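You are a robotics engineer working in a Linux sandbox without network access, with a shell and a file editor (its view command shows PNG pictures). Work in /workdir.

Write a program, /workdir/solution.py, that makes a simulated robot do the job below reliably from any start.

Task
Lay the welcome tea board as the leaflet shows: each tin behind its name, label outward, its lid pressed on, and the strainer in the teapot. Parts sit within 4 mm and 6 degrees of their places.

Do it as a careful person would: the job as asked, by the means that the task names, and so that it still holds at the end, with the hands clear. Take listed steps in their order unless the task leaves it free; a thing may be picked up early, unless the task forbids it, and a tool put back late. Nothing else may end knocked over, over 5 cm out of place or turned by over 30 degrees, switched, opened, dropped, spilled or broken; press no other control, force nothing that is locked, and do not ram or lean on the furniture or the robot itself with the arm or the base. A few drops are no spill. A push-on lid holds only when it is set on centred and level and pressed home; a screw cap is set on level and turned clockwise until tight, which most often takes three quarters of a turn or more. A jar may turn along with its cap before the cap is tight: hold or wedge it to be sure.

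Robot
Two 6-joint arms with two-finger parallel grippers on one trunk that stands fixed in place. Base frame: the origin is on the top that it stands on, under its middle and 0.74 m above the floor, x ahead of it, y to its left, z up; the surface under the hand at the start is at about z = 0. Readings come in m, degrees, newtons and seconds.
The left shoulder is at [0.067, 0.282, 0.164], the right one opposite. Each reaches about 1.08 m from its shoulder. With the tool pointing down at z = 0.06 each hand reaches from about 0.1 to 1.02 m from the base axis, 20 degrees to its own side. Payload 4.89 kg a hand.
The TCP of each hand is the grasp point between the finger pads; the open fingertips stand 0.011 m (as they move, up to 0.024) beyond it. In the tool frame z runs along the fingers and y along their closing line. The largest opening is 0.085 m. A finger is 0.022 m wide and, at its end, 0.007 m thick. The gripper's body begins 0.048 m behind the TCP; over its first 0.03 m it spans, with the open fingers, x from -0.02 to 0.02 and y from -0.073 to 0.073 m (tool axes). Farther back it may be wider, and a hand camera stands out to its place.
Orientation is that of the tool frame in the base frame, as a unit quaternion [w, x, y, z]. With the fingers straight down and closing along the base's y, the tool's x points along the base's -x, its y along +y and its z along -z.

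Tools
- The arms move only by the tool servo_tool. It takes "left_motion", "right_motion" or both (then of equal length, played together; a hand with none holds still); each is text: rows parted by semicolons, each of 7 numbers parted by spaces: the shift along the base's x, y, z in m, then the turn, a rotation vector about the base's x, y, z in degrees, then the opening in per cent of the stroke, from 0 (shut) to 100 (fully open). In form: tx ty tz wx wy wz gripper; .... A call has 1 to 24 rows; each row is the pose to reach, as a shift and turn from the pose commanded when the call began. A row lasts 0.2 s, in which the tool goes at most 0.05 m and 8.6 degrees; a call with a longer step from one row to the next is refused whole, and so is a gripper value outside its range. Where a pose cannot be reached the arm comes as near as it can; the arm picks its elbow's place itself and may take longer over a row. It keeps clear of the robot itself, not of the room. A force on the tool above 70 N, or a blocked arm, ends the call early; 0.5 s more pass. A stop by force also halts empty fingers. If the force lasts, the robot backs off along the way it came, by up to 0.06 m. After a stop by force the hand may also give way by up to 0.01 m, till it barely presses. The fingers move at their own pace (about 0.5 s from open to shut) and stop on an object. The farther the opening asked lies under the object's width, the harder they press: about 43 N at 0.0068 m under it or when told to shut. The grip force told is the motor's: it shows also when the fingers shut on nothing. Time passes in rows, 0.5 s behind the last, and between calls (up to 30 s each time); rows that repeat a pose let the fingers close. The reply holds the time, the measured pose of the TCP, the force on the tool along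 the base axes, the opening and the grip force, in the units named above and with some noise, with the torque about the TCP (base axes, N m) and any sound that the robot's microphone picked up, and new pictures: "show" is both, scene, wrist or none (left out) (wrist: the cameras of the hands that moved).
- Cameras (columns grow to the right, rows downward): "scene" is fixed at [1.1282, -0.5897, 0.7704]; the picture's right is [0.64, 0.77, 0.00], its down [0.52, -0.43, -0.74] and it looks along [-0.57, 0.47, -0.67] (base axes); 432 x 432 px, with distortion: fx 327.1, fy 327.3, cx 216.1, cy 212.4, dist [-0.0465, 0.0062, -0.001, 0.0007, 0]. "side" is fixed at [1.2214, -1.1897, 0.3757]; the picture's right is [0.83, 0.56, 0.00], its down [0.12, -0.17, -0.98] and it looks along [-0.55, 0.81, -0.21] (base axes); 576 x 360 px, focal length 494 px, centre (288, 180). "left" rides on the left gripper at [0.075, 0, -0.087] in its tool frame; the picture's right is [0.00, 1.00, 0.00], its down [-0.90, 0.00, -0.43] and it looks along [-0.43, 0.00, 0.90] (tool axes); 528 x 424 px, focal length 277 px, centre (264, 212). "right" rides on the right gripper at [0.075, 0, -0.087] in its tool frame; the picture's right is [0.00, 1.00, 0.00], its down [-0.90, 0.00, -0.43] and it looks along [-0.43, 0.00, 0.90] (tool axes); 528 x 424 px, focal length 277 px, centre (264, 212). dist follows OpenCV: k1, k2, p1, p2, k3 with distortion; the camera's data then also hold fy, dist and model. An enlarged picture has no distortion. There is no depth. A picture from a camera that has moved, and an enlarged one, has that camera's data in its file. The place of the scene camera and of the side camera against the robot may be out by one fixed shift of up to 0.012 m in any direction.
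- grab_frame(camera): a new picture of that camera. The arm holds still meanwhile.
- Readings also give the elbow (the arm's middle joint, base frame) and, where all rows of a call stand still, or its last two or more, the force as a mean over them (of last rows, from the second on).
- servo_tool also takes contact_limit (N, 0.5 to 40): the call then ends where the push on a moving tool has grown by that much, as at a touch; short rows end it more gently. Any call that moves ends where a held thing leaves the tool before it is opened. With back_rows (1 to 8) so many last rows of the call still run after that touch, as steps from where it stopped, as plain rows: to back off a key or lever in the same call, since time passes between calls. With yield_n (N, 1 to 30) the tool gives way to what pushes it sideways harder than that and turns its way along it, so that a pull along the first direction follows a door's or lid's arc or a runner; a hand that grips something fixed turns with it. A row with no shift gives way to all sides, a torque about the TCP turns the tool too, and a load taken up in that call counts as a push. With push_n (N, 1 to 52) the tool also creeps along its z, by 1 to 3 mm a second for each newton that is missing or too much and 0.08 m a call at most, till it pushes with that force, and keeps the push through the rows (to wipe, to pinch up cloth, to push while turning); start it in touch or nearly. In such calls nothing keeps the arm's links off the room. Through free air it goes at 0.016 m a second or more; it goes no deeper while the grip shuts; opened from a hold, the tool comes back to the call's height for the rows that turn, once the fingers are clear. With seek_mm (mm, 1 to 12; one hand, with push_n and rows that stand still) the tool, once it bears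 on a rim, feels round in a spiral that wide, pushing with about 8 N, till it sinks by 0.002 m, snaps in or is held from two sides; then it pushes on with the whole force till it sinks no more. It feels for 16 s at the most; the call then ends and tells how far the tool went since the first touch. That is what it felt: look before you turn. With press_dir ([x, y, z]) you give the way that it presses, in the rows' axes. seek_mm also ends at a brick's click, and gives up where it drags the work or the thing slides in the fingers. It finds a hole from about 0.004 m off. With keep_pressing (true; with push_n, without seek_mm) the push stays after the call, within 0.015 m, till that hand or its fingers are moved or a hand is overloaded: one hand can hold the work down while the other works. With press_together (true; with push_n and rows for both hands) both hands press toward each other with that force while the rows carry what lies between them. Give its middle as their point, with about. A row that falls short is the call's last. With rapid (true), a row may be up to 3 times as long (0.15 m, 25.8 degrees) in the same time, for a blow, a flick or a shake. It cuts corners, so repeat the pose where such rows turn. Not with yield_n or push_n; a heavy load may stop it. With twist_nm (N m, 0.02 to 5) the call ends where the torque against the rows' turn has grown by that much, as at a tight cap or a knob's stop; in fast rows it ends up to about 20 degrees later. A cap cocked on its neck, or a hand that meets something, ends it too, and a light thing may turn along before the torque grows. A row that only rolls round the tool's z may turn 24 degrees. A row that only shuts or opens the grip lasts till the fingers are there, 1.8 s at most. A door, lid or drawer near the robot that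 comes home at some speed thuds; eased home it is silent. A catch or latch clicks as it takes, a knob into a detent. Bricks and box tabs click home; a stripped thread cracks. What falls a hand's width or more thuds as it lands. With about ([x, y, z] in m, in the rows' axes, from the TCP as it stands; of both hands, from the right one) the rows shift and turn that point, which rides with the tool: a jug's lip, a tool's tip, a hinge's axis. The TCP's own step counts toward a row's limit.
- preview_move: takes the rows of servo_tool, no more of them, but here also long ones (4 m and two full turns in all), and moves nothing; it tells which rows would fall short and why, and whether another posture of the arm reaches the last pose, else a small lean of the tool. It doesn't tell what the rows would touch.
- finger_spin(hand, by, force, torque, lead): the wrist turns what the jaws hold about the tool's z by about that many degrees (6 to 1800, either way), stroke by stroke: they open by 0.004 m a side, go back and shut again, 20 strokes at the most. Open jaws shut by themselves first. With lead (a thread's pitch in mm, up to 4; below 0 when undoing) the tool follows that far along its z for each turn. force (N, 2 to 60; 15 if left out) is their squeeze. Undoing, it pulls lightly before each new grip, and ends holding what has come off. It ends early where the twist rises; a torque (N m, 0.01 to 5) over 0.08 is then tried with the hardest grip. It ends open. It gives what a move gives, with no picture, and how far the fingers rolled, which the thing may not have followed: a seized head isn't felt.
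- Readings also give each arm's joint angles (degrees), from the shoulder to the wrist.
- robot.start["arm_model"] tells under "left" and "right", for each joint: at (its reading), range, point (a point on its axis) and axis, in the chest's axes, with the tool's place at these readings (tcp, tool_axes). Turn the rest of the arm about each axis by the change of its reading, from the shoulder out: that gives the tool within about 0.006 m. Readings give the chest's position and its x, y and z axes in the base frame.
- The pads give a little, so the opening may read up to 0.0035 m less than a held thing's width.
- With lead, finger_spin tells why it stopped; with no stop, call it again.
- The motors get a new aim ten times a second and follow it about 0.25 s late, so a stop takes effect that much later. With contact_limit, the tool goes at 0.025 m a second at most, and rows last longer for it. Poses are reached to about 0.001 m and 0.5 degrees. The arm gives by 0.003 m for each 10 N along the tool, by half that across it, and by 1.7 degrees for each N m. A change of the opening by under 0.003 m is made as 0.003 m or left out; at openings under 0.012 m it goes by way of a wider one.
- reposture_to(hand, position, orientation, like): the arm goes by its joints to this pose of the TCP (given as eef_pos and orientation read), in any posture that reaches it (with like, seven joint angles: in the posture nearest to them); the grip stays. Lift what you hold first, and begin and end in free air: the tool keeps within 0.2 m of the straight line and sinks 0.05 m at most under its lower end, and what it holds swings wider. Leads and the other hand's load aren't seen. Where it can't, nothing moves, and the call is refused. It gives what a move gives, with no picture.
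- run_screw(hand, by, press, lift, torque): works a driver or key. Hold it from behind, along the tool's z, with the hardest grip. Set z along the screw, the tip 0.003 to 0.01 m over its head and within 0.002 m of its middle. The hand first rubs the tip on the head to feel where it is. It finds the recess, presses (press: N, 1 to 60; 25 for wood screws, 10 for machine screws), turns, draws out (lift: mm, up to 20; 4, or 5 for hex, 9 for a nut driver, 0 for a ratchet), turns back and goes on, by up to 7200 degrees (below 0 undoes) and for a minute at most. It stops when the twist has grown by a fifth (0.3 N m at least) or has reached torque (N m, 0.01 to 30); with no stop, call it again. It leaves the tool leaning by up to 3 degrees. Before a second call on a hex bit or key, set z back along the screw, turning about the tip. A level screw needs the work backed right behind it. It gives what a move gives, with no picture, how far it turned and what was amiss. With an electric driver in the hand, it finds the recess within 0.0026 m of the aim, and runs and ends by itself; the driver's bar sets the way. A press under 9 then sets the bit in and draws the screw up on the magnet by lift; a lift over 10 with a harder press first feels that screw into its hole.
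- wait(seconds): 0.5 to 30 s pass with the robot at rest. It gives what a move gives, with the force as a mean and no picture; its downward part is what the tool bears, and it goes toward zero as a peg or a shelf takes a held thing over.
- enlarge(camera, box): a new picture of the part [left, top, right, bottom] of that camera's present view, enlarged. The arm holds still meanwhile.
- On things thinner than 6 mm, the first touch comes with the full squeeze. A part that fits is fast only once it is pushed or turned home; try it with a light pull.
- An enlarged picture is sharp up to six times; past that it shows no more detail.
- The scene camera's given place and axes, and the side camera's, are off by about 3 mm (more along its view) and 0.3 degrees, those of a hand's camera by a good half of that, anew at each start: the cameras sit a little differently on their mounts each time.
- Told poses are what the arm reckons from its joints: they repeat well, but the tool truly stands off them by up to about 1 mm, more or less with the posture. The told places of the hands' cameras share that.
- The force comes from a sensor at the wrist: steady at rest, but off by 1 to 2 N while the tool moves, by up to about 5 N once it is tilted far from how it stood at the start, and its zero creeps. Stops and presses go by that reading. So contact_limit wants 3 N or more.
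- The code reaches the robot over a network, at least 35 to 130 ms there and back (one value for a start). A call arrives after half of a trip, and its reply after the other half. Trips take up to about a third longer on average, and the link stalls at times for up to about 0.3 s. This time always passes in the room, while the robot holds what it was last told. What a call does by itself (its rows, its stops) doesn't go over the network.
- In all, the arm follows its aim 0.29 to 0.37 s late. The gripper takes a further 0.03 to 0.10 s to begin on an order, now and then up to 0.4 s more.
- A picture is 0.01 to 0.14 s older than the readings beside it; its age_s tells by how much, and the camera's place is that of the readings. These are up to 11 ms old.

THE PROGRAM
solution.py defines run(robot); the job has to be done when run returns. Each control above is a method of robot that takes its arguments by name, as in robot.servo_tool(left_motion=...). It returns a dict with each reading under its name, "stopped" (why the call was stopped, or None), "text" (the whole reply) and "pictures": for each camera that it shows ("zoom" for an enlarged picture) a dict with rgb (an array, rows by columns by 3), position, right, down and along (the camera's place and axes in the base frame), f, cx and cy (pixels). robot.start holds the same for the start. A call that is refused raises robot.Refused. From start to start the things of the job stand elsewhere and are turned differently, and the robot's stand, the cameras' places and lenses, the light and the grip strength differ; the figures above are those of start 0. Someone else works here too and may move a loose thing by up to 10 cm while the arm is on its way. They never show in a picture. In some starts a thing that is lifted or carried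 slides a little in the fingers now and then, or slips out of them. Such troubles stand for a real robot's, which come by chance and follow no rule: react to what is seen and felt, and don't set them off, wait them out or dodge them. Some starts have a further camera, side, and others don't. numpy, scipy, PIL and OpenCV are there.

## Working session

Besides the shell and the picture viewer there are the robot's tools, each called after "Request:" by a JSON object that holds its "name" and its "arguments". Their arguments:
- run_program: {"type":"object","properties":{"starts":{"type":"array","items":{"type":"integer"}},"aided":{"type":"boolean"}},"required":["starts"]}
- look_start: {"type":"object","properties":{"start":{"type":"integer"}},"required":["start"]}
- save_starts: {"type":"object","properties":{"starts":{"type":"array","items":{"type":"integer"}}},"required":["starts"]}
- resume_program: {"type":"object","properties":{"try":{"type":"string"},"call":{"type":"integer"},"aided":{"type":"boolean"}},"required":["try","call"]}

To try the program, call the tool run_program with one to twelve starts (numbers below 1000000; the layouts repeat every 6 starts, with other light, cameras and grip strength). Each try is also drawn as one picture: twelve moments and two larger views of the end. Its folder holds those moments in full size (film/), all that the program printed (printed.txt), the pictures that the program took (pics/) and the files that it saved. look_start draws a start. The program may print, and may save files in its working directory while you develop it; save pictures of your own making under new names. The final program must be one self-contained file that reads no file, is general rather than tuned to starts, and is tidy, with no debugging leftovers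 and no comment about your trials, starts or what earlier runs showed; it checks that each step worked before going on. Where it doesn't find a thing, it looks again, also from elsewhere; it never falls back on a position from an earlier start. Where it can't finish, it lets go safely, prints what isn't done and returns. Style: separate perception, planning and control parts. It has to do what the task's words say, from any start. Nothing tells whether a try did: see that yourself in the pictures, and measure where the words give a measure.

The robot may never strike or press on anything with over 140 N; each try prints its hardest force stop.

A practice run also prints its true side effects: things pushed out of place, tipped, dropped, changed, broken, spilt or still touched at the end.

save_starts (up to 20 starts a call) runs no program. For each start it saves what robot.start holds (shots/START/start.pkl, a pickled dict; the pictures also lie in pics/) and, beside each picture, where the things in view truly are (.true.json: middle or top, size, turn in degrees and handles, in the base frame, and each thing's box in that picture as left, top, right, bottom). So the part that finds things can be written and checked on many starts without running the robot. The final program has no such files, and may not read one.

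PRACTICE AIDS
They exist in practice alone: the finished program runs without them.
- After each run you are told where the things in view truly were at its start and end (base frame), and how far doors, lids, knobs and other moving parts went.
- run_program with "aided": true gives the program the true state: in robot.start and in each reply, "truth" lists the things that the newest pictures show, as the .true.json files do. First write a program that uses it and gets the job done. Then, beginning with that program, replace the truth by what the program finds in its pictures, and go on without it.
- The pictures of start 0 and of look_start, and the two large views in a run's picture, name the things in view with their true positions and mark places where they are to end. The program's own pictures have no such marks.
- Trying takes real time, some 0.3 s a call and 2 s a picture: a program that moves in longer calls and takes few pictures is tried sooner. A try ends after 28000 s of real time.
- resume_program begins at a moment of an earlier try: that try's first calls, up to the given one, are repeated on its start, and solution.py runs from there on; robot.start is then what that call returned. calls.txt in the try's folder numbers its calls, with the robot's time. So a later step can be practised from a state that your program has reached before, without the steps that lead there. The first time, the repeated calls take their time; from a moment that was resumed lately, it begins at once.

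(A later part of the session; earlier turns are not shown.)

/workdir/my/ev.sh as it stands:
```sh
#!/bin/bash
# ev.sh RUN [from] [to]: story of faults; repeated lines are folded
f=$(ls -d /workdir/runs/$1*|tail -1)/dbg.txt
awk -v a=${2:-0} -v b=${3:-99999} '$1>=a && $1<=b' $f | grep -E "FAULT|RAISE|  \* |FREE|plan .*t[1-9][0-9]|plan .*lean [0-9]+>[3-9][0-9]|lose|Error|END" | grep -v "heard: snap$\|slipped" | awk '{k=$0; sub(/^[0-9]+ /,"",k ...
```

Request:
{"name": "run_program", "arguments": {"starts": [28,31,34,36,37,40,42,44,45,46,47,49], "aided": true}}

```text
start 28: the program ran to its end; ended at 644 s after 250 calls; force stops 0; side effects: none; picture: runs/029_start28/film.png
truly, at the start (base frame, m): bamboo tea board middle [0.495, -0.074, 0.027], turned 84.0 degrees; small water bottle middle [0.406, -0.498, 0.076], turned 90.0 degrees; small water bottle middle [0.406, -0.342, 0.076], turned 90.0 degrees; sencha tea tin middle [0.374, 0.365, 0.041], turned 100.0 degrees; breakfast tea tin middle [0.4, 0.211, 0.041], turned 100.0 degrees; jasmine tea tin middle [0.387, 0.288, 0.041], turned 100.0 degrees; teapot middle [0.543, -0.423, 0.047], turned 90.0 degrees; tea strainer middle [0.438, -0.42, 0.032], turned 90.0 degrees; teapot lid middle [0.633, -0.495, 0.022], turned 90.0 degrees; tea cup middle [0.481, 0.224, 0.032], turned 100.0 degrees; tea cup middle [0.468, 0.303, 0.032], turned 100.0 degrees; sugar jar middle [0.454, 0.381, 0.029], turned 100.0 degrees; sugar jar lid middle [0.54, 0.352, 0.022], turned 100.0 degrees; sugar spoon middle [0.629, -0.418, 0.064], turned 90.0 degrees; sugar spoon middle [0.63, -0.354, 0.064], turned 90.0 degrees; tin lid middle [0.627, 0.253, 0.013], turned -170.0 degrees
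truly, at the end (base frame, m): bamboo tea board middle [0.495, -0.074, 0.027], turned 84.0 degrees; small water bottle middle [0.195, -0.363, 0.025], turned 26.0 degrees; small water bottle middle [0.409, -0.14, 0.08], turned -52.0 degrees; sencha tea tin middle [0.374, 0.365, 0.041], turned 100.0 degrees; breakfast tea tin middle [0.4, 0.211, 0.041], turned 100.0 degrees; jasmine tea tin middle [0.387, 0.288, 0.041], turned 100.0 degrees; teapot middle [0.543, -0.423, 0.047], turned 90.0 degrees; tea strainer middle [0.438, -0.42, 0.032], turned 90.0 degrees; teapot lid middle [0.633, -0.495, 0.022], turned 90.0 degrees; tea cup middle [0.481, 0.224, 0.032], turned 100.0 degrees; tea cup middle [0.468, 0.303, 0.032], turned 100.0 degrees; sugar jar middle [0.454, 0.381, 0.029], turned 100.0 degrees; sugar jar lid middle [0.54, 0.352, 0.022], turned 100.0 degrees; sugar spoon middle [0.629, -0.418, 0.064], turned 90.0 degrees; sugar spoon middle [0.63, -0.354, 0.064], turned 90.0 degrees; tin lid middle [0.627, 0.253, 0.013], turned -170.0 degrees
trouble: the bottle slipped out of the fingers
trouble: the bottle slipped out of the fingers
trouble: the left arm did not arrive: no way there
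trouble: the left arm did not arrive: no way there
trouble: the left arm did not arrive: no way there
trouble: the left arm did not arrive: no way there
trouble: the left arm did not arrive: no way there
trouble: the left arm did not arrive: no way there
trouble: the left arm did not arrive: no way there
not done: laying the bottle, laying the sencha tin, laying the breakfast tin, laying the jasmine tin, laying the tin lid, laying the tin lid, laying the tin lid, laying the teapot, laying the strainer, laying the cup, laying the cup, laying the sugar jar, laying the jar lid, laying the teapot lid, laying the spoon, laying the spoon

start 31: the program ran to its end; ended at 916 s after 316 calls; force stops 0; side effects: tea water0 on the floor; picture: runs/029_start31/film.png
truly, at the start (base frame, m): bamboo tea board middle [0.424, -0.077, 0.027], turned 91.0 degrees; small water bottle middle [0.369, -0.512, 0.076], turned 82.0 degrees; small water bottle middle [0.391, -0.358, 0.076], turned 82.0 degrees; sencha tea tin middle [0.395, 0.389, 0.041], turned 83.0 degrees; breakfast tea tin middle [0.376, 0.234, 0.041], turned 83.0 degrees; jasmine tea tin middle [0.385, 0.312, 0.041], turned 83.0 degrees; teapot middle [0.515, -0.457, 0.047], turned 82.0 degrees; tea strainer middle [0.412, -0.44, 0.032], turned 82.0 degrees; teapot lid middle [0.594, -0.54, 0.022], turned 82.0 degrees; tea cup middle [0.457, 0.223, 0.032], turned 83.0 degrees; tea cup middle [0.467, 0.304, 0.032], turned 83.0 degrees; sugar jar middle [0.476, 0.382, 0.029], turned 83.0 degrees; sugar jar lid middle [0.55, 0.33, 0.022], turned 83.0 degrees; sugar spoon middle [0.602, -0.464, 0.064], turned 82.0 degrees; sugar spoon middle [0.611, -0.4, 0.064], turned 82.0 degrees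; tin lid middle [0.606, 0.211, 0.013], turned 173.0 degrees
truly, at the end (base frame, m): bamboo tea board middle [0.424, -0.077, 0.027], turned 91.0 degrees; small water bottle middle [0.827, -0.134, -0.715], turned -109.0 degrees; small water bottle middle [0.344, -0.152, 0.08], turned 64.0 degrees; sencha tea tin middle [0.395, 0.389, 0.041], turned 83.0 degrees; breakfast tea tin middle [0.376, 0.234, 0.041], turned 83.0 degrees; jasmine tea tin middle [0.385, 0.312, 0.041], turned 83.0 degrees; teapot middle [0.515, -0.457, 0.047], turned 82.0 degrees; tea strainer middle [0.427, -0.431, 0.032], turned 95.0 degrees; teapot lid middle [0.594, -0.54, 0.022], turned 82.0 degrees; tea cup middle [0.457, 0.223, 0.032], turned 83.0 degrees; tea cup middle [0.467, 0.304, 0.032], turned 83.0 degrees; sugar jar middle [0.476, 0.382, 0.029], turned 83.0 degrees; sugar jar lid middle [0.55, 0.33, 0.022], turned 83.0 degrees; sugar spoon middle [0.602, -0.464, 0.064], turned 82.0 degrees; sugar spoon middle [0.611, -0.4, 0.064], turned 82.0 degrees; tin lid middle [0.606, 0.211, 0.013], turned 173.0 degrees
trouble: the bottle slipped out of the fingers
trouble: the bottle slipped out of the fingers
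trouble: the bottle slipped out of the fingers
trouble: the fingers closed to 0 mm on the bottle
trouble: the fingers met something at the bottle
not done: laying the bottle, laying the sencha tin, laying the breakfast tin, laying the jasmine tin, laying the tin lid, laying the tin lid, laying the tin lid, laying the teapot, laying the strainer, laying the cup, laying the cup, laying the sugar jar, laying the jar lid, laying the teapot lid, laying the spoon, laying the spoon

start 34: the program ran to its end; ended at 399 s after 209 calls; force stops 0; side effects: none; picture: runs/029_start34/film.png
truly, at the start (base frame, m): bamboo tea board middle [0.495, -0.074, 0.027], turned 84.0 degrees; small water bottle middle [0.406, -0.498, 0.076], turned 90.0 degrees; small water bottle middle [0.406, -0.342, 0.076], turned 90.0 degrees; sencha tea tin middle [0.374, 0.365, 0.041], turned 100.0 degrees; breakfast tea tin middle [0.4, 0.211, 0.041], turned 100.0 degrees; jasmine tea tin middle [0.387, 0.288, 0.041], turned 100.0 degrees; teapot middle [0.543, -0.423, 0.047], turned 90.0 degrees; tea strainer middle [0.438, -0.42, 0.032], turned 90.0 degrees; teapot lid middle [0.633, -0.495, 0.022], turned 90.0 degrees; tea cup middle [0.481, 0.224, 0.032], turned 100.0 degrees; tea cup middle [0.468, 0.304, 0.032], turned 100.0 degrees; sugar jar middle [0.454, 0.381, 0.029], turned 100.0 degrees; sugar jar lid middle [0.539, 0.352, 0.022], turned 100.0 degrees; sugar spoon middle [0.63, -0.418, 0.064], turned 90.0 degrees; sugar spoon middle [0.63, -0.354, 0.064], turned 90.0 degrees; tin lid middle [0.627, 0.254, 0.013], turned -170.0 degrees
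truly, at the end (base frame, m): bamboo tea board middle [0.495, -0.074, 0.027], turned 84.0 degrees; small water bottle middle [0.4, -0.22, 0.08], turned 88.0 degrees; small water bottle middle [0.408, -0.141, 0.08], turned -159.0 degrees; sencha tea tin middle [0.374, 0.365, 0.041], turned 100.0 degrees; breakfast tea tin middle [0.4, 0.211, 0.041], turned 100.0 degrees; jasmine tea tin middle [0.387, 0.288, 0.041], turned 100.0 degrees; teapot middle [0.543, -0.423, 0.047], turned 90.0 degrees; tea strainer middle [0.438, -0.42, 0.032], turned 90.0 degrees; teapot lid middle [0.633, -0.495, 0.022], turned 90.0 degrees; tea cup middle [0.481, 0.224, 0.032], turned 100.0 degrees; tea cup middle [0.468, 0.304, 0.032], turned 100.0 degrees; sugar jar middle [0.454, 0.381, 0.029], turned 100.0 degrees; sugar jar lid middle [0.539, 0.352, 0.022], turned 100.0 degrees; sugar spoon middle [0.63, -0.418, 0.064], turned 90.0 degrees; sugar spoon middle [0.63, -0.354, 0.064], turned 90.0 degrees; tin lid middle [0.627, 0.254, 0.013], turned -170.0 degrees
trouble: the bottle slipped out of the fingers
trouble: the bottle slipped out of the fingers
trouble: the bottle slipped out of the fingers
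not done: laying the sencha tin, laying the breakfast tin, laying the jasmine tin, laying the tin lid, laying the tin lid, laying the tin lid, laying the teapot, laying the strainer, laying the cup, laying the cup, laying the sugar jar, laying the jar lid, laying the teapot lid, laying the spoon, laying the spoon

start 36: the program ran to its end; ended at 458 s after 190 calls; force stops 0; side effects: none; picture: runs/029_start36/film.png
truly, at the start (base frame, m): bamboo tea board middle [0.494, -0.08, 0.027], turned 85.0 degrees; small water bottle middle [0.373, -0.503, 0.076], turned 84.0 degrees; small water bottle middle [0.389, -0.348, 0.076], turned 84.0 degrees; sencha tea tin middle [0.377, 0.391, 0.041], turned 89.0 degrees; breakfast tea tin middle [0.374, 0.235, 0.041], turned 89.0 degrees; jasmine tea tin middle [0.375, 0.313, 0.041], turned 89.0 degrees; teapot middle [0.517, -0.442, 0.047], turned 84.0 degrees; tea strainer middle [0.413, -0.429, 0.032], turned 84.0 degrees; teapot lid middle [0.599, -0.523, 0.022], turned 84.0 degrees; tea cup middle [0.456, 0.233, 0.032], turned 89.0 degrees; tea cup middle [0.457, 0.314, 0.032], turned 89.0 degrees; sugar jar middle [0.459, 0.393, 0.029], turned 89.0 degrees; sugar jar lid middle [0.537, 0.348, 0.022], turned 89.0 degrees; sugar spoon middle [0.604, -0.446, 0.064], turned 84.0 degrees; sugar spoon middle [0.611, -0.382, 0.064], turned 84.0 degrees; tin lid middle [0.605, 0.235, 0.013], turned 179.0 degrees
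truly, at the end (base frame, m): bamboo tea board middle [0.494, -0.08, 0.027], turned 85.0 degrees; small water bottle middle [0.401, -0.228, 0.08], turned 81.0 degrees; small water bottle middle [0.409, -0.147, 0.08], turned -142.0 degrees; sencha tea tin middle [0.377, 0.391, 0.041], turned 89.0 degrees; breakfast tea tin middle [0.374, 0.235, 0.041], turned 89.0 degrees; jasmine tea tin middle [0.375, 0.313, 0.041], turned 89.0 degrees; teapot middle [0.517, -0.442, 0.047], turned 84.0 degrees; tea strainer middle [0.426, -0.444, 0.032], turned 94.0 degrees; teapot lid middle [0.599, -0.523, 0.022], turned 84.0 degrees; tea cup middle [0.456, 0.233, 0.032], turned 89.0 degrees; tea cup middle [0.457, 0.314, 0.032], turned 89.0 degrees; sugar jar middle [0.459, 0.393, 0.029], turned 89.0 degrees; sugar jar lid middle [0.537, 0.348, 0.022], turned 89.0 degrees; sugar spoon middle [0.604, -0.446, 0.064], turned 84.0 degrees; sugar spoon middle [0.611, -0.382, 0.064], turned 84.0 degrees; tin lid middle [0.605, 0.235, 0.013], turned 179.0 degrees
trouble: the bottle slipped out of the fingers
trouble: the bottle slipped out of the fingers
not done: laying the sencha tin, laying the breakfast tin, laying the jasmine tin, laying the tin lid, laying the tin lid, laying the tin lid, laying the teapot, laying the strainer, laying the cup, laying the cup, laying the sugar jar, laying the jar lid, laying the teapot lid, laying the spoon, laying the spoon

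start 37: the program ran to its end; ended at 674 s after 205 calls; force stops 0; side effects: none; picture: runs/029_start37/film.png
truly, at the start (base frame, m): bamboo tea board middle [0.424, -0.077, 0.027], turned 91.0 degrees; small water bottle middle [0.369, -0.512, 0.076], turned 82.0 degrees; small water bottle middle [0.391, -0.358, 0.076], turned 82.0 degrees; sencha tea tin middle [0.395, 0.389, 0.041], turned 83.0 degrees; breakfast tea tin middle [0.376, 0.234, 0.041], turned 83.0 degrees; jasmine tea tin middle [0.385, 0.312, 0.041], turned 83.0 degrees; teapot middle [0.515, -0.457, 0.047], turned 82.0 degrees; tea strainer middle [0.412, -0.44, 0.032], turned 82.0 degrees; teapot lid middle [0.594, -0.54, 0.022], turned 82.0 degrees; tea cup middle [0.457, 0.223, 0.032], turned 83.0 degrees; tea cup middle [0.467, 0.304, 0.032], turned 83.0 degrees; sugar jar middle [0.476, 0.382, 0.029], turned 83.0 degrees; sugar jar lid middle [0.55, 0.33, 0.022], turned 83.0 degrees; sugar spoon middle [0.602, -0.464, 0.064], turned 82.0 degrees; sugar spoon middle [0.611, -0.4, 0.064], turned 82.0 degrees; tin lid middle [0.606, 0.211, 0.013], turned 173.0 degrees
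truly, at the end (base frame, m): bamboo tea board middle [0.424, -0.077, 0.027], turned 91.0 degrees; small water bottle middle [0.55, -0.372, 0.031], turned 108.0 degrees; small water bottle middle [0.345, -0.152, 0.08], turned 82.0 degrees; sencha tea tin middle [0.395, 0.389, 0.041], turned 83.0 degrees; breakfast tea tin middle [0.376, 0.234, 0.041], turned 83.0 degrees; jasmine tea tin middle [0.385, 0.312, 0.041], turned 83.0 degrees; teapot middle [0.518, -0.459, 0.047], turned 75.0 degrees; tea strainer middle [0.444, -0.469, 0.032], turned 65.0 degrees; teapot lid middle [0.594, -0.54, 0.022], turned 82.0 degrees; tea cup middle [0.457, 0.223, 0.032], turned 83.0 degrees; tea cup middle [0.467, 0.304, 0.032], turned 83.0 degrees; sugar jar middle [0.476, 0.382, 0.029], turned 83.0 degrees; sugar jar lid middle [0.55, 0.33, 0.022], turned 83.0 degrees; sugar spoon middle [0.602, -0.464, 0.064], turned 82.0 degrees; sugar spoon middle [0.611, -0.4, 0.064], turned 82.0 degrees; tin lid middle [0.606, 0.211, 0.013], turned 173.0 degrees
trouble: the bottle slipped out of the fingers
trouble: the bottle slipped out of the fingers
trouble: the bottle slipped out of the fingers
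not done: laying the bottle, laying the sencha tin, laying the breakfast tin, laying the jasmine tin, laying the tin lid, laying the tin lid, laying the tin lid, laying the teapot, laying the strainer, laying the cup, laying the cup, laying the sugar jar, laying the jar lid, laying the teapot lid, laying the spoon, laying the spoon

start 40: the program ran to its end; ended at 711 s after 280 calls; force stops 0; side effects: none; picture: runs/029_start40/film.png
truly, at the start (base frame, m): bamboo tea board middle [0.495, -0.074, 0.027], turned 84.0 degrees; small water bottle middle [0.406, -0.498, 0.076], turned 90.0 degrees; small water bottle middle [0.406, -0.342, 0.076], turned 90.0 degrees; sencha tea tin middle [0.374, 0.365, 0.041], turned 100.0 degrees; breakfast tea tin middle [0.4, 0.211, 0.041], turned 100.0 degrees; jasmine tea tin middle [0.387, 0.288, 0.041], turned 100.0 degrees; teapot middle [0.543, -0.423, 0.047], turned 90.0 degrees; tea strainer middle [0.438, -0.42, 0.032], turned 90.0 degrees; teapot lid middle [0.633, -0.495, 0.022], turned 90.0 degrees; tea cup middle [0.481, 0.224, 0.032], turned 100.0 degrees; tea cup middle [0.468, 0.303, 0.032], turned 100.0 degrees; sugar jar middle [0.454, 0.381, 0.029], turned 100.0 degrees; sugar jar lid middle [0.54, 0.352, 0.022], turned 100.0 degrees; sugar spoon middle [0.629, -0.418, 0.064], turned 90.0 degrees; sugar spoon middle [0.63, -0.354, 0.064], turned 90.0 degrees; tin lid middle [0.627, 0.253, 0.013], turned -170.0 degrees
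truly, at the end (base frame, m): bamboo tea board middle [0.495, -0.074, 0.027], turned 84.0 degrees; small water bottle middle [0.168, -0.369, 0.025], turned 22.0 degrees; small water bottle middle [0.409, -0.141, 0.08], turned 69.0 degrees; sencha tea tin middle [0.374, 0.365, 0.041], turned 100.0 degrees; breakfast tea tin middle [0.4, 0.211, 0.041], turned 100.0 degrees; jasmine tea tin middle [0.387, 0.288, 0.041], turned 100.0 degrees; teapot middle [0.543, -0.423, 0.047], turned 90.0 degrees; tea strainer middle [0.449, -0.441, 0.032], turned 83.0 degrees; teapot lid middle [0.633, -0.495, 0.022], turned 90.0 degrees; tea cup middle [0.481, 0.224, 0.032], turned 100.0 degrees; tea cup middle [0.468, 0.303, 0.032], turned 100.0 degrees; sugar jar middle [0.454, 0.381, 0.029], turned 100.0 degrees; sugar jar lid middle [0.54, 0.352, 0.022], turned 100.0 degrees; sugar spoon middle [0.629, -0.418, 0.064], turned 90.0 degrees; sugar spoon middle [0.63, -0.354, 0.064], turned 90.0 degrees; tin lid middle [0.627, 0.253, 0.013], turned -170.0 degrees
trouble: the bottle slipped out of the fingers
trouble: the bottle slipped out of the fingers
trouble: the left arm did not arrive: no way there
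trouble: the left arm did not arrive: no way there
trouble: the left arm did not arrive: no way there
trouble: the left arm did not arrive: no way there
trouble: the left arm did not arrive: no way there
trouble: the left arm did not arrive: no way there
trouble: the left arm did not arrive: no way there
not done: laying the bottle, laying the sencha tin, laying the breakfast tin, laying the jasmine tin, laying the tin lid, laying the tin lid, laying the tin lid, laying the teapot, laying the strainer, laying the cup, laying the cup, laying the sugar jar, laying the jar lid, laying the teapot lid, laying the spoon, laying the spoon

start 42: the program ran to its end; ended at 305 s after 165 calls; force stops 0; side effects: none; picture: runs/029_start42/film.png
truly, at the start (base frame, m): bamboo tea board middle [0.494, -0.08, 0.027], turned 85.0 degrees; small water bottle middle [0.373, -0.503, 0.076], turned 84.0 degrees; small water bottle middle [0.389, -0.348, 0.076], turned 84.0 degrees; sencha tea tin middle [0.377, 0.391, 0.041], turned 89.0 degrees; breakfast tea tin middle [0.374, 0.235, 0.041], turned 89.0 degrees; jasmine tea tin middle [0.375, 0.313, 0.041], turned 89.0 degrees; teapot middle [0.517, -0.442, 0.047], turned 84.0 degrees; tea strainer middle [0.413, -0.429, 0.032], turned 84.0 degrees; teapot lid middle [0.599, -0.523, 0.022], turned 84.0 degrees; tea cup middle [0.456, 0.233, 0.032], turned 89.0 degrees; tea cup middle [0.457, 0.314, 0.032], turned 89.0 degrees; sugar jar middle [0.459, 0.393, 0.029], turned 89.0 degrees; sugar jar lid middle [0.537, 0.348, 0.022], turned 89.0 degrees; sugar spoon middle [0.604, -0.446, 0.064], turned 84.0 degrees; sugar spoon middle [0.611, -0.382, 0.064], turned 84.0 degrees; tin lid middle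 [0.605, 0.235, 0.013], turned 179.0 degrees
truly, at the end (base frame, m): bamboo tea board middle [0.494, -0.08, 0.027], turned 85.0 degrees; small water bottle middle [0.401, -0.228, 0.08], turned 82.0 degrees; small water bottle middle [0.408, -0.148, 0.08], turned 21.0 degrees; sencha tea tin middle [0.377, 0.391, 0.041], turned 89.0 degrees; breakfast tea tin middle [0.374, 0.235, 0.041], turned 89.0 degrees; jasmine tea tin middle [0.375, 0.313, 0.041], turned 89.0 degrees; teapot middle [0.517, -0.442, 0.047], turned 84.0 degrees; tea strainer middle [0.413, -0.429, 0.032], turned 84.0 degrees; teapot lid middle [0.599, -0.523, 0.022], turned 84.0 degrees; tea cup middle [0.456, 0.233, 0.032], turned 89.0 degrees; tea cup middle [0.457, 0.314, 0.032], turned 89.0 degrees; sugar jar middle [0.459, 0.393, 0.029], turned 89.0 degrees; sugar jar lid middle [0.537, 0.348, 0.022], turned 89.0 degrees; sugar spoon middle [0.604, -0.446, 0.064], turned 84.0 degrees; sugar spoon middle [0.611, -0.382, 0.064], turned 84.0 degrees; tin lid middle [0.605, 0.235, 0.013], turned 179.0 degrees
trouble: the bottle slipped out of the fingers
trouble: the bottle slipped out of the fingers
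not done: laying the sencha tin, laying the breakfast tin, laying the jasmine tin, laying the tin lid, laying the tin lid, laying the tin lid, laying the teapot, laying the strainer, laying the cup, laying the cup, laying the sugar jar, laying the jar lid, laying the teapot lid, laying the spoon, laying the spoon

start 44: the program ran to its end; ended at 325 s after 163 calls; force stops 0; side effects: none; picture: runs/029_start44/film.png
truly, at the start (base frame, m): bamboo tea board middle [0.466, -0.071, 0.027], turned 94.0 degrees; small water bottle middle [0.404, -0.53, 0.076], turned 93.0 degrees; small water bottle middle [0.396, -0.374, 0.076], turned 93.0 degrees; sencha tea tin middle [0.409, 0.379, 0.041], turned 85.0 degrees; breakfast tea tin middle [0.396, 0.223, 0.041], turned 85.0 degrees; jasmine tea tin middle [0.402, 0.301, 0.041], turned 85.0 degrees; teapot middle [0.537, -0.447, 0.047], turned 93.0 degrees; tea strainer middle [0.432, -0.45, 0.032], turned 93.0 degrees; teapot lid middle [0.631, -0.514, 0.022], turned 93.0 degrees; tea cup middle [0.478, 0.216, 0.032], turned 85.0 degrees; tea cup middle [0.484, 0.296, 0.032], turned 85.0 degrees; sugar jar middle [0.491, 0.375, 0.029], turned 85.0 degrees; sugar jar lid middle [0.566, 0.326, 0.022], turned 85.0 degrees; sugar spoon middle [0.623, -0.437, 0.064], turned 93.0 degrees; sugar spoon middle [0.62, -0.373, 0.064], turned 93.0 degrees; tin lid middle [0.626, 0.208, 0.013], turned 175.0 degrees
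truly, at the end (base frame, m): bamboo tea board middle [0.466, -0.071, 0.027], turned 94.0 degrees; small water bottle middle [0.398, -0.233, 0.08], turned 88.0 degrees; small water bottle middle [0.391, -0.153, 0.08], turned 22.0 degrees; sencha tea tin middle [0.409, 0.379, 0.041], turned 85.0 degrees; breakfast tea tin middle [0.396, 0.223, 0.041], turned 85.0 degrees; jasmine tea tin middle [0.402, 0.301, 0.041], turned 85.0 degrees; teapot middle [0.537, -0.447, 0.047], turned 93.0 degrees; tea strainer middle [0.432, -0.45, 0.032], turned 93.0 degrees; teapot lid middle [0.631, -0.514, 0.022], turned 93.0 degrees; tea cup middle [0.478, 0.216, 0.032], turned 85.0 degrees; tea cup middle [0.484, 0.296, 0.032], turned 85.0 degrees; sugar jar middle [0.491, 0.375, 0.029], turned 85.0 degrees; sugar jar lid middle [0.566, 0.326, 0.022], turned 85.0 degrees; sugar spoon middle [0.623, -0.437, 0.064], turned 93.0 degrees; sugar spoon middle [0.62, -0.373, 0.064], turned 93.0 degrees; tin lid middle [0.626, 0.208, 0.013], turned 175.0 degrees
trouble: the bottle slipped out of the fingers
trouble: the bottle slipped out of the fingers
not done: laying the sencha tin, laying the breakfast tin, laying the jasmine tin, laying the tin lid, laying the tin lid, laying the tin lid, laying the teapot, laying the strainer, laying the cup, laying the cup, laying the sugar jar, laying the jar lid, laying the teapot lid, laying the spoon, laying the spoon

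start 45: the program ran to its end; ended at 311 s after 164 calls; force stops 0; side effects: none; picture: runs/029_start45/film.png
truly, at the start (base frame, m): bamboo tea board middle [0.491, -0.087, 0.027], turned 93.0 degrees; small water bottle middle [0.382, -0.53, 0.076], turned 92.0 degrees; small water bottle middle [0.376, -0.374, 0.076], turned 92.0 degrees; sencha tea tin middle [0.411, 0.353, 0.041], turned 92.0 degrees; breakfast tea tin middle [0.416, 0.197, 0.041], turned 92.0 degrees; jasmine tea tin middle [0.414, 0.275, 0.041], turned 92.0 degrees; teapot middle [0.516, -0.449, 0.047], turned 92.0 degrees; tea strainer middle [0.411, -0.451, 0.032], turned 92.0 degrees; teapot lid middle [0.608, -0.517, 0.022], turned 92.0 degrees; tea cup middle [0.498, 0.198, 0.032], turned 92.0 degrees; tea cup middle [0.496, 0.279, 0.032], turned 92.0 degrees; sugar jar middle [0.493, 0.358, 0.029], turned 92.0 degrees; sugar jar lid middle [0.573, 0.318, 0.022], turned 92.0 degrees; sugar spoon middle [0.602, -0.441, 0.064], turned 92.0 degrees; sugar spoon middle [0.599, -0.377, 0.064], turned 92.0 degrees; tin lid middle [0.647, 0.208, 0.013], turned -178.0 degrees
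truly, at the end (base frame, m): bamboo tea board middle [0.491, -0.087, 0.027], turned 93.0 degrees; small water bottle middle [0.418, -0.245, 0.08], turned -172.0 degrees; small water bottle middle [0.416, -0.166, 0.08], turned 91.0 degrees; sencha tea tin middle [0.411, 0.353, 0.041], turned 92.0 degrees; breakfast tea tin middle [0.416, 0.197, 0.041], turned 92.0 degrees; jasmine tea tin middle [0.414, 0.275, 0.041], turned 92.0 degrees; teapot middle [0.517, -0.45, 0.047], turned 93.0 degrees; tea strainer middle [0.408, -0.487, 0.032], turned 89.0 degrees; teapot lid middle [0.608, -0.517, 0.022], turned 92.0 degrees; tea cup middle [0.498, 0.198, 0.032], turned 92.0 degrees; tea cup middle [0.496, 0.279, 0.032], turned 92.0 degrees; sugar jar middle [0.493, 0.358, 0.029], turned 92.0 degrees; sugar jar lid middle [0.573, 0.318, 0.022], turned 92.0 degrees; sugar spoon middle [0.602, -0.441, 0.064], turned 92.0 degrees; sugar spoon middle [0.599, -0.377, 0.064], turned 92.0 degrees; tin lid middle [0.647, 0.208, 0.013], turned -178.0 degrees
trouble: the bottle slipped out of the fingers
trouble: the bottle slipped out of the fingers
not done: laying the sencha tin, laying the breakfast tin, laying the jasmine tin, laying the tin lid, laying the tin lid, laying the tin lid, laying the teapot, laying the strainer, laying the cup, laying the cup, laying the sugar jar, laying the jar lid, laying the teapot lid, laying the spoon, laying the spoon

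start 46: the program ran to its end; ended at 379 s after 170 calls; force stops 0; side effects: none; picture: runs/029_start46/film.png
truly, at the start (base frame, m): bamboo tea board middle [0.495, -0.074, 0.027], turned 84.0 degrees; small water bottle middle [0.406, -0.498, 0.076], turned 90.0 degrees; small water bottle middle [0.406, -0.342, 0.076], turned 90.0 degrees; sencha tea tin middle [0.374, 0.365, 0.041], turned 100.0 degrees; breakfast tea tin middle [0.4, 0.211, 0.041], turned 100.0 degrees; jasmine tea tin middle [0.387, 0.288, 0.041], turned 100.0 degrees; teapot middle [0.543, -0.423, 0.047], turned 90.0 degrees; tea strainer middle [0.438, -0.42, 0.032], turned 90.0 degrees; teapot lid middle [0.633, -0.495, 0.022], turned 90.0 degrees; tea cup middle [0.481, 0.224, 0.032], turned 100.0 degrees; tea cup middle [0.468, 0.304, 0.032], turned 100.0 degrees; sugar jar middle [0.454, 0.381, 0.029], turned 100.0 degrees; sugar jar lid middle [0.539, 0.352, 0.022], turned 100.0 degrees; sugar spoon middle [0.63, -0.418, 0.064], turned 90.0 degrees; sugar spoon middle [0.63, -0.354, 0.064], turned 90.0 degrees; tin lid middle [0.627, 0.254, 0.013], turned -170.0 degrees
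truly, at the end (base frame, m): bamboo tea board middle [0.495, -0.074, 0.027], turned 84.0 degrees; small water bottle middle [0.401, -0.22, 0.08], turned 94.0 degrees; small water bottle middle [0.408, -0.139, 0.08], turned -52.0 degrees; sencha tea tin middle [0.374, 0.365, 0.041], turned 100.0 degrees; breakfast tea tin middle [0.4, 0.211, 0.041], turned 100.0 degrees; jasmine tea tin middle [0.387, 0.288, 0.041], turned 100.0 degrees; teapot middle [0.543, -0.423, 0.047], turned 90.0 degrees; tea strainer middle [0.438, -0.42, 0.032], turned 90.0 degrees; teapot lid middle [0.633, -0.495, 0.022], turned 90.0 degrees; tea cup middle [0.481, 0.224, 0.032], turned 100.0 degrees; tea cup middle [0.468, 0.304, 0.032], turned 100.0 degrees; sugar jar middle [0.454, 0.381, 0.029], turned 100.0 degrees; sugar jar lid middle [0.539, 0.352, 0.022], turned 100.0 degrees; sugar spoon middle [0.63, -0.418, 0.064], turned 90.0 degrees; sugar spoon middle [0.63, -0.354, 0.064], turned 90.0 degrees; tin lid middle [0.627, 0.254, 0.013], turned -170.0 degrees
trouble: the bottle slipped out of the fingers
trouble: the bottle slipped out of the fingers
not done: laying the sencha tin, laying the breakfast tin, laying the jasmine tin, laying the tin lid, laying the tin lid, laying the tin lid, laying the teapot, laying the strainer, laying the cup, laying the cup, laying the sugar jar, laying the jar lid, laying the teapot lid, laying the spoon, laying the spoon

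start 47: the program ran to its end; ended at 356 s after 167 calls; force stops 0; side effects: none; picture: runs/029_start47/film.png
truly, at the start (base frame, m): bamboo tea board middle [0.486, -0.08, 0.027], turned 92.0 degrees; small water bottle middle [0.407, -0.506, 0.076], turned 86.0 degrees; small water bottle middle [0.417, -0.351, 0.076], turned 86.0 degrees; sencha tea tin middle [0.406, 0.367, 0.041], turned 90.0 degrees; breakfast tea tin middle [0.406, 0.211, 0.041], turned 90.0 degrees; jasmine tea tin middle [0.406, 0.289, 0.041], turned 90.0 degrees; teapot middle [0.549, -0.44, 0.047], turned 86.0 degrees; tea strainer middle [0.444, -0.431, 0.032], turned 86.0 degrees; teapot lid middle [0.634, -0.517, 0.022], turned 86.0 degrees; tea cup middle [0.488, 0.21, 0.032], turned 90.0 degrees; tea cup middle [0.488, 0.291, 0.032], turned 90.0 degrees; sugar jar middle [0.488, 0.37, 0.029], turned 90.0 degrees; sugar jar lid middle [0.567, 0.327, 0.022], turned 90.0 degrees; sugar spoon middle [0.635, -0.44, 0.064], turned 86.0 degrees; sugar spoon middle [0.64, -0.376, 0.064], turned 86.0 degrees; tin lid middle [0.637, 0.215, 0.013], turned -180.0 degrees
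truly, at the end (base frame, m): bamboo tea board middle [0.486, -0.08, 0.027], turned 92.0 degrees; small water bottle middle [0.227, -0.262, 0.025], turned -59.0 degrees; small water bottle middle [0.409, -0.157, 0.08], turned 83.0 degrees; sencha tea tin middle [0.406, 0.367, 0.041], turned 90.0 degrees; breakfast tea tin middle [0.406, 0.211, 0.041], turned 90.0 degrees; jasmine tea tin middle [0.406, 0.289, 0.041], turned 90.0 degrees; teapot middle [0.549, -0.44, 0.047], turned 86.0 degrees; tea strainer middle [0.456, -0.421, 0.032], turned 87.0 degrees; teapot lid middle [0.634, -0.517, 0.022], turned 86.0 degrees; tea cup middle [0.488, 0.21, 0.032], turned 90.0 degrees; tea cup middle [0.488, 0.291, 0.032], turned 90.0 degrees; sugar jar middle [0.488, 0.37, 0.029], turned 90.0 degrees; sugar jar lid middle [0.567, 0.327, 0.022], turned 90.0 degrees; sugar spoon middle [0.635, -0.44, 0.064], turned 86.0 degrees; sugar spoon middle [0.64, -0.376, 0.064], turned 86.0 degrees; tin lid middle [0.637, 0.215, 0.013], turned -180.0 degrees
trouble: the bottle slipped out of the fingers
trouble: the bottle slipped out of the fingers
trouble: the left arm did not arrive: no way there
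trouble: servo_tool was refused: row 1 steps farther than a row can; nothing moved
trouble: the left arm did not arrive: no way there
trouble: servo_tool was refused: row 1 steps farther than a row can; nothing moved
trouble: the left arm did not arrive: no way there
trouble: servo_tool was refused: row 1 steps farther than a row can; nothing moved
trouble: servo_tool was refused: row 1 steps farther than a row can; nothing moved
trouble: the left arm did not arrive: no way there
trouble: servo_tool was refused: row 1 steps farther than a row can; nothing moved
trouble: the left arm did not arrive: no way there
trouble: servo_tool was refused: row 1 steps farther than a row can; nothing moved
trouble: the left arm did not arrive: no way there
trouble: servo_tool was refused: row 1 steps farther than a row can; nothing moved
trouble: the left arm did not arrive: no way there
trouble: the left arm did not arrive: no way there
trouble: servo_tool was refused: row 1 steps farther than a row can; nothing moved
trouble: servo_tool was refused: row 1 steps farther than a row can; nothing moved
not done: laying the bottle, laying the sencha tin, laying the breakfast tin, laying the jasmine tin, laying the tin lid, laying the tin lid, laying the tin lid, laying the teapot, laying the strainer, laying the cup, laying the cup, laying the sugar jar, laying the jar lid, laying the teapot lid, laying the spoon, laying the spoon, putting the leaflet back

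start 49: the program ran to its end; ended at 615 s after 250 calls; force stops 0; side effects: none; picture: runs/029_start49/film.png
truly, at the start (base frame, m): bamboo tea board middle [0.424, -0.077, 0.027], turned 91.0 degrees; small water bottle middle [0.369, -0.512, 0.076], turned 82.0 degrees; small water bottle middle [0.391, -0.358, 0.076], turned 82.0 degrees; sencha tea tin middle [0.395, 0.389, 0.041], turned 83.0 degrees; breakfast tea tin middle [0.376, 0.234, 0.041], turned 83.0 degrees; jasmine tea tin middle [0.385, 0.312, 0.041], turned 83.0 degrees; teapot middle [0.515, -0.457, 0.047], turned 82.0 degrees; tea strainer middle [0.412, -0.44, 0.032], turned 82.0 degrees; teapot lid middle [0.594, -0.54, 0.022], turned 82.0 degrees; tea cup middle [0.457, 0.223, 0.032], turned 83.0 degrees; tea cup middle [0.467, 0.304, 0.032], turned 83.0 degrees; sugar jar middle [0.476, 0.382, 0.029], turned 83.0 degrees; sugar jar lid middle [0.55, 0.33, 0.022], turned 83.0 degrees; sugar spoon middle [0.602, -0.464, 0.064], turned 82.0 degrees; sugar spoon middle [0.611, -0.4, 0.064], turned 82.0 degrees; tin lid middle [0.606, 0.211, 0.013], turned 173.0 degrees
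truly, at the end (base frame, m): bamboo tea board middle [0.424, -0.077, 0.027], turned 91.0 degrees; small water bottle middle [0.258, -0.356, 0.025], turned -97.0 degrees; small water bottle middle [0.346, -0.153, 0.08], turned -35.0 degrees; sencha tea tin middle [0.395, 0.389, 0.041], turned 83.0 degrees; breakfast tea tin middle [0.376, 0.234, 0.041], turned 83.0 degrees; jasmine tea tin middle [0.385, 0.312, 0.041], turned 83.0 degrees; teapot middle [0.515, -0.457, 0.047], turned 82.0 degrees; tea strainer middle [0.412, -0.439, 0.032], turned 82.0 degrees; teapot lid middle [0.594, -0.54, 0.022], turned 82.0 degrees; tea cup middle [0.457, 0.223, 0.032], turned 83.0 degrees; tea cup middle [0.467, 0.304, 0.032], turned 83.0 degrees; sugar jar middle [0.476, 0.382, 0.029], turned 83.0 degrees; sugar jar lid middle [0.55, 0.33, 0.022], turned 83.0 degrees; sugar spoon middle [0.602, -0.464, 0.064], turned 82.0 degrees; sugar spoon middle [0.611, -0.4, 0.064], turned 82.0 degrees; tin lid middle [0.606, 0.211, 0.013], turned 173.0 degrees
trouble: the bottle slipped out of the fingers
trouble: the bottle slipped out of the fingers
trouble: the left arm did not arrive: no way there
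trouble: the left arm did not arrive: no way there
trouble: the left arm did not arrive: no way there
trouble: the left arm did not arrive: no way there
trouble: the left arm did not arrive: no way there
trouble: the left arm did not arrive: no way there
trouble: the left arm did not arrive: no way there
not done: laying the bottle, laying the sencha tin, laying the breakfast tin, laying the jasmine tin, laying the tin lid, laying the tin lid, laying the tin lid, laying the teapot, laying the strainer, laying the cup, laying the cup, laying the sugar jar, laying the jar lid, laying the teapot lid, laying the spoon, laying the spoon
```

```bash
cd /workdir/my; for s in 28 31 37 40 47 49; do echo == $s; ./ev.sh 029_start$s | head -14; done; grep -h "left the tool" -B12 ../runs/0{17,23,24}_*/dbg.txt | grep -E "pick_up|left the tool" | cut -c1-60
```

```text
== 28
42 FAULT bottle (406.7,-227.6,49.2|-5.6,t0.2) row 4/10
42 lose bottle
56 plan bottle right FREE (405.2,-289.1,41.9|-95.0,t97.6)>(675.0,-240.0,0.0|120.0,t0.0) yaw -97>135 lean 35>66 3.1s
111 FAULT bottle (400.4,-333.0,79.3|-5.8,t0.1) row 7/14
111 lose bottle
135 plan bottle left FREE (224.3,-427.6,25.2|115.8,t90.3)>(350.0,80.0,0.0|60.0,t0.0) yaw -64>-105 lean 16>84 10.2s
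138   *  | left hand out of reach, approached as far as the arm can: row 2 (row 2: the arm would meet the other arm; short by 0.016 m and 2.0 degrees)
139   *  | left hand out of reach, approached as far as the arm can: row 1 (row 1: the arm would meet the other arm; short by 0.023 m and 2.0 degrees)
139 RAISE the left arm did not arrive: no way there
149 plan bottle left FREE (224.6,-427.5,25.6|115.9,t90.4)>(350.0,80.0,0.0|60.0,t0.0) yaw -64>-105 lean 16>84 10.7s
153 RAISE the left arm did not arrive: no way there
250 END cpu 209
== 31
45 FAULT bottle (351.5,-183.0,51.3|0.7,t0.1) row 6/10
45 lose bottle
60 plan bottle right FREE (374.2,-220.3,52.1|118.1,t96.8)>(600.0,-120.0,0.0|-0.0,t0.0) yaw 116>15 lean 45>54 1.3s
92   * stopped in row 4 (right hand): the held thing left the tool; the commanded pose is now the measured one | 
92 lose bottle
138 FAULT bottle (359.2,-400.4,79.5|0.6,t0.0) row 5/14
152 lose strainer
159 plan bottle right FREE (365.0,-441.8,46.5|179.1,t105.2)>(720.0,-260.0,24.5|180.0,t90.0) yaw 3>-0 lean 30>44 4.0s
167 RAISE the fingers closed to 0 mm on the bottle
196 RAISE the fingers met something at the bottle
243   *  | heard: thud
316 END cpu 443
== 37
45 FAULT bottle (344.4,-153.3,52.3|0.8,t0.2) row 8/10
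45 lose bottle
91 FAULT bottle (354.6,-344.7,79.0|0.9,t0.1) row 7/14
91 lose bottle
105 lose strainer
112 plan bottle right FREE (369.3,-365.1,31.1|9.9,t90.3)>(650.0,-180.0,0.0|60.0,t0.0) yaw 10>45 lean 23>72 1.9s
123   * stopped in row 6 (right hand): the held thing left the tool; the commanded pose is now the measured one | 
205 END cpu 382
== 40
44 FAULT bottle (406.2,-229.2,49.0|-5.5,t0.2) row 4/10
44 lose bottle
59 plan bottle right FREE (402.2,-293.9,50.4|89.8,t97.1)>(675.0,-160.0,0.0|60.0,t0.0) yaw 90>60 lean 49>48 2.1s
109 FAULT bottle (401.0,-333.2,79.0|-5.7,t0.1) row 7/14
109 lose bottle
123 lose strainer
140 plan bottle left FREE (193.2,-434.1,26.0|112.9,t91.4)>(350.0,80.0,0.0|60.0,t0.0) yaw -68>-105 lean 15>90 14.3s
143   *  | left hand out of reach, approached as far as the arm can: row 2 (row 2: the arm would meet the other arm; short by 0.026 m and 3.0 degrees)
144   *  | left hand out of reach, approached as far as the arm can: row 1 (row 1: the arm would meet the other arm; short by 0.028 m and 3.0 degrees)
144 RAISE the left arm did not arrive: no way there
167 plan bottle left FREE (193.4,-434.1,26.2|112.9,t91.4)>(350.0,80.0,0.0|60.0,t0.0) yaw -67>-105 lean 15>90 16.0s
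171 RAISE the left arm did not arrive: no way there
280 END cpu 243
== 47
43 FAULT bottle (406.8,-158.7,52.5|2.3,t0.6) row 8/10
43 lose bottle
88 FAULT bottle (408.0,-387.9,79.7|-4.3,t0.2) row 5/13
88 lose bottle
123 plan bottle left FREE (285.3,-226.5,25.0|-148.4,t90.5)>(675.0,-200.0,0.0|-60.0,t0.0) yaw -148>-75 lean 19>78 2.9s
126   *  | left hand out of reach, approached as far as the arm can: row 3 (row 3: the arm would meet the other arm; short by 0.022 m and 5.0 degrees)
127   *  | left hand out of reach, approached as far as the arm can: row 1 (row 1: the arm would meet the other arm; short by 0.023 m and 5.0 degrees)
127 RAISE the left arm did not arrive: no way there
129 RAISE servo_tool was refused: row 1 steps farther than a row can; nothing moved
129 plan bottle left FREE (285.3,-226.5,25.0|-148.4,t90.5)>(675.0,-200.0,0.0|-60.0,t0.0) yaw -148>-75 lean 19>78 2.4s
134 RAISE the left arm did not arrive: no way there
136 RAISE servo_tool was refused: row 1 steps farther than a row can; nothing moved
167 END cpu 137
== 49
45 FAULT bottle (343.7,-152.0,52.6|0.8,t0.3) row 7/10
45 lose bottle
67 plan bottle right FREE (363.6,-291.8,37.1|-143.6,t98.4)>(650.0,-260.0,0.0|150.0,t0.0) yaw 39>-45 lean 17>90 1.8s
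120 FAULT bottle (347.9,-260.3,79.4|0.6,t0.3) row 10/14
120 lose bottle
135 plan bottle left FREE (330.6,-320.3,25.2|174.4,t90.3)>(650.0,-20.0,0.0|-60.0,t0.0) yaw -6>105 lean 28>66 4.4s
138   *  | left hand out of reach, approached as far as the arm can: row 2 (row 2: the arm would meet the other arm; short by 0.013 m and 1.0 degrees)
139   *  | left hand out of reach, approached as far as the arm can: row 1 (row 1: the arm would meet the other arm; short by 0.021 m and 1.0 degrees)
139 RAISE the left arm did not arrive: no way there
149 plan bottle left FREE (330.7,-320.2,25.2|174.4,t90.4)>(650.0,-20.0,0.0|-60.0,t0.0) yaw -6>105 lean 28>66 4.1s
153 RAISE the left arm did not arrive: no way there
250 END cpu 166
94 pick_up left breakfast tin
105   * stopped in row 6 (left hand): the held thing left th
266 pick_up left cup
276   * stopped in row 9 (left hand): the held thing left th
57 pick_up right bottle
65   * stopped in row 5 (right hand): the held thing left th
36 pick_up right bottle
45   * stopped in row 9 (right hand): the held thing left th
102 pick_up left breakfast tin
111   * stopped in row 12 (left hand): the held thing left t
55 pick_up right bottle
64   * stopped in row 4 (right hand): the held thing left th
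79 pick_up left sencha tin
88   * stopped in row 20 (left hand): the held thing left th
268 pick_up right teapot
275   * stopped in row 4 (right hand): the held thing left t
```

```bash
cd /workdir/runs/029_start47; sed -n 124,136p calls.txt | cut -c1-330; awk '$1>=123 && $1<=136' dbg.txt | grep -v fit | cut -c1-200
```

```text
124 290.8 s servo_tool
125 295.8 s servo_tool
126 297.2 s servo_tool
127 298.1 s servo_tool
128 299.7 s servo_tool
129 303.9 s servo_tool
130 304.9 s servo_tool
131 305.1 s enlarge
132 306.1 s servo_tool
133 307.1 s servo_tool
134 308.9 s servo_tool
135 313.0 s servo_tool
136 314.0 s servo_tool
123 plan bottle left FREE (285.3,-226.5,25.0|-148.4,t90.5)>(675.0,-200.0,0.0|-60.0,t0.0) yaw -148>-75 lean 19>78 2.9s
126   *  | left hand out of reach, approached as far as the arm can: row 3 (row 3: the arm would meet the other arm; short by 0.022 m and 5.0 degrees)
127   *  | left hand out of reach, approached as far as the arm can: row 1 (row 1: the arm would meet the other arm; short by 0.023 m and 5.0 degrees)
127 RAISE the left arm did not arrive: no way there
127 recover bottle
127 find_board left
128   *  | left hand out of reach, approached as far as the arm can: row 4 (row 4: the arm would meet the other arm; short by 0.015 m and 5.0 degrees)
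129 RAISE servo_tool was refused: row 1 steps farther than a row can; nothing moved
129 REFUSED servo_tool was refused: row 1 steps farther than a row can; nothing moved
129 advance bottle
129 plan bottle left FREE (285.3,-226.5,25.0|-148.4,t90.5)>(675.0,-200.0,0.0|-60.0,t0.0) yaw -148>-75 lean 19>78 2.4s
131   *  | left hand out of reach, approached as far as the arm can: row 1 (row 1: the arm would meet the other arm; short by 0.031 m and 0.0 degrees)
131    feel {'contact_limit': 6}  z 227.3 F [-0.5  0.1  0.8] gap 47.2
132 pick_up left bottle
133   *  | left hand out of reach, approached as far as the arm can: row 1 (row 1: the arm would meet the other arm; short by 0.025 m and 0.0 degrees)
134   *  | left hand out of reach, approached as far as the arm can: row 1 (row 1: the arm would meet the other arm; short by 0.025 m and 0.0 degrees)
134 RAISE the left arm did not arrive: no way there
134 recover bottle
134 find_board left
135   *  | left hand out of reach, approached as far as the arm can: row 5 (row 5: the arm would meet the other arm; short by 0.018 m and 6.0 degrees)
136 RAISE servo_tool was refused: row 1 steps farther than a row can; nothing moved
136 REFUSED servo_tool was refused: row 1 steps farther than a row can; nothing moved
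136 advance bottle
136 plan bottle left FREE (285.0,-223.6,25.0|-148.4,t90.5)>(675.0,-180.0,0.0|-60.0,t0.0) yaw -148>-75 lean 19>78 2.4s
```

```bash
cd /workdir/runs/029_start37; awk '$1>=112 && $1<=160' dbg.txt | grep -v "s0\.[0-3]" | cut -c1-130 | grep -v "fit \(TEAPOT\|STRAI\|SPOON\|BOARD\|CUP\|JAR\|TIN\)" | head -50
```

```text
112   fit BOTTLE (369.3,-365.1,31.1|-170.1,t90.3) d -0.5 0.1 3.9 2.8 0.7 -0.4 s0.44 p1.00
112   fit BOTTLE (369.3,-365.4,31.5|-170.1,t90.4) d -1.3 1.0 4.0 -1.7 0.1 -2.3 s0.43 p1.00
112 plan bottle right FREE (369.3,-365.1,31.1|9.9,t90.3)>(650.0,-180.0,0.0|60.0,t0.0) yaw 10>45 lean 23>72 1.9s
114    feel {'contact_limit': 6}  z 111.1 F [ 0.  -0.6 -0.4] gap 47.2
115   fit BOTTLE (369.1,-365.0,31.1|9.9,t90.3) d -0.2 0.1 0.0 0.0 -0.0 0.0 s0.44 p0.92
115 pick_up right bottle
118    wait [1.05, 0.78, 0.26] [0.35, -0.72, -0.65]
119    feel {'contact_limit': 6}  z 52.9 F [-0.1 -0.6 -0.5] gap 47.2
121    feel {'contact_limit': 20}  z 67.8 F [ 0.  -0.5 -2.6] gap 27.4
122    wait [1.05, 0.75, 0.22] [-0.18, -0.44, -2.36]
122 put_down right 
123   * stopped in row 6 (right hand): the held thing left the tool; the commanded pose is now the measured one | 
123 RAISE the bottle slipped out of the fingers
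123 lose bottle
123 recover bottle
124 find_board right
126 advance bottle
126 search bottle
126 survey  
130 tumbled  
130   fit BOTTLE (483.3,-394.7,31.6|-161.8,t95.8) d 5.3 0.5 -2.9 -4.7 4.5 -2.0 s0.41 p0.00
130 survey  
134 tumbled  
134   fit BOTTLE (483.3,-392.4,26.8|-162.6,t89.8) d 0.1 0.9 -0.6 0.2 -0.1 3.1 s0.44 p1.00
134   fit BOTTLE (483.3,-392.3,26.8|-162.6,t90.0) d 0.1 1.0 -0.7 0.1 -0.0 -2.6 s0.44 p1.00
134   fit BOTTLE (483.2,-392.5,27.7|-162.5,t90.7) d -0.1 1.0 -10.6 4.8 -13.5 -3.2 s0.44 p1.00
134   fit BOTTLE (483.1,-392.3,27.6|-162.7,t90.4) d -0.1 1.0 -10.5 5.0 -13.7 2.4 s0.44 p1.00
134 survey  
138 tumbled  
138 survey  
142   fit BOTTLE (344.8,-152.7,11.2|0.9,t0.0) d 1.0 0.3 -0.0 -0.0 0.0 0.0 s0.62 p1.00
142   fit BOTTLE (344.0,-152.9,10.0|0.0,t0.0) d 0.7 1.4 -0.0 -0.0 0.0 0.0 s0.62 p0.00
142   fit BOTTLE (343.0,-153.2,10.0|-0.0,t0.0) d 7.5 3.8 0.0 -0.0 0.0 -0.0 s0.57 p0.00
142 tumbled  
142 survey  
147 tumbled  
147   fit BOTTLE (469.5,312.2,-5.9|44.4,t8.7) d 2.4 4.2 -13.6 -2.0 9.0 -0.2 s0.44 p0.17
147   fit BOTTLE (465.0,315.6,-3.0|64.6,t10.2) d 5.5 5.6 -11.1 -3.5 6.8 -2.6 s0.42 p0.17
147 survey  
151 tumbled  
151 search strainer
151 survey  
156 examine strainer
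```

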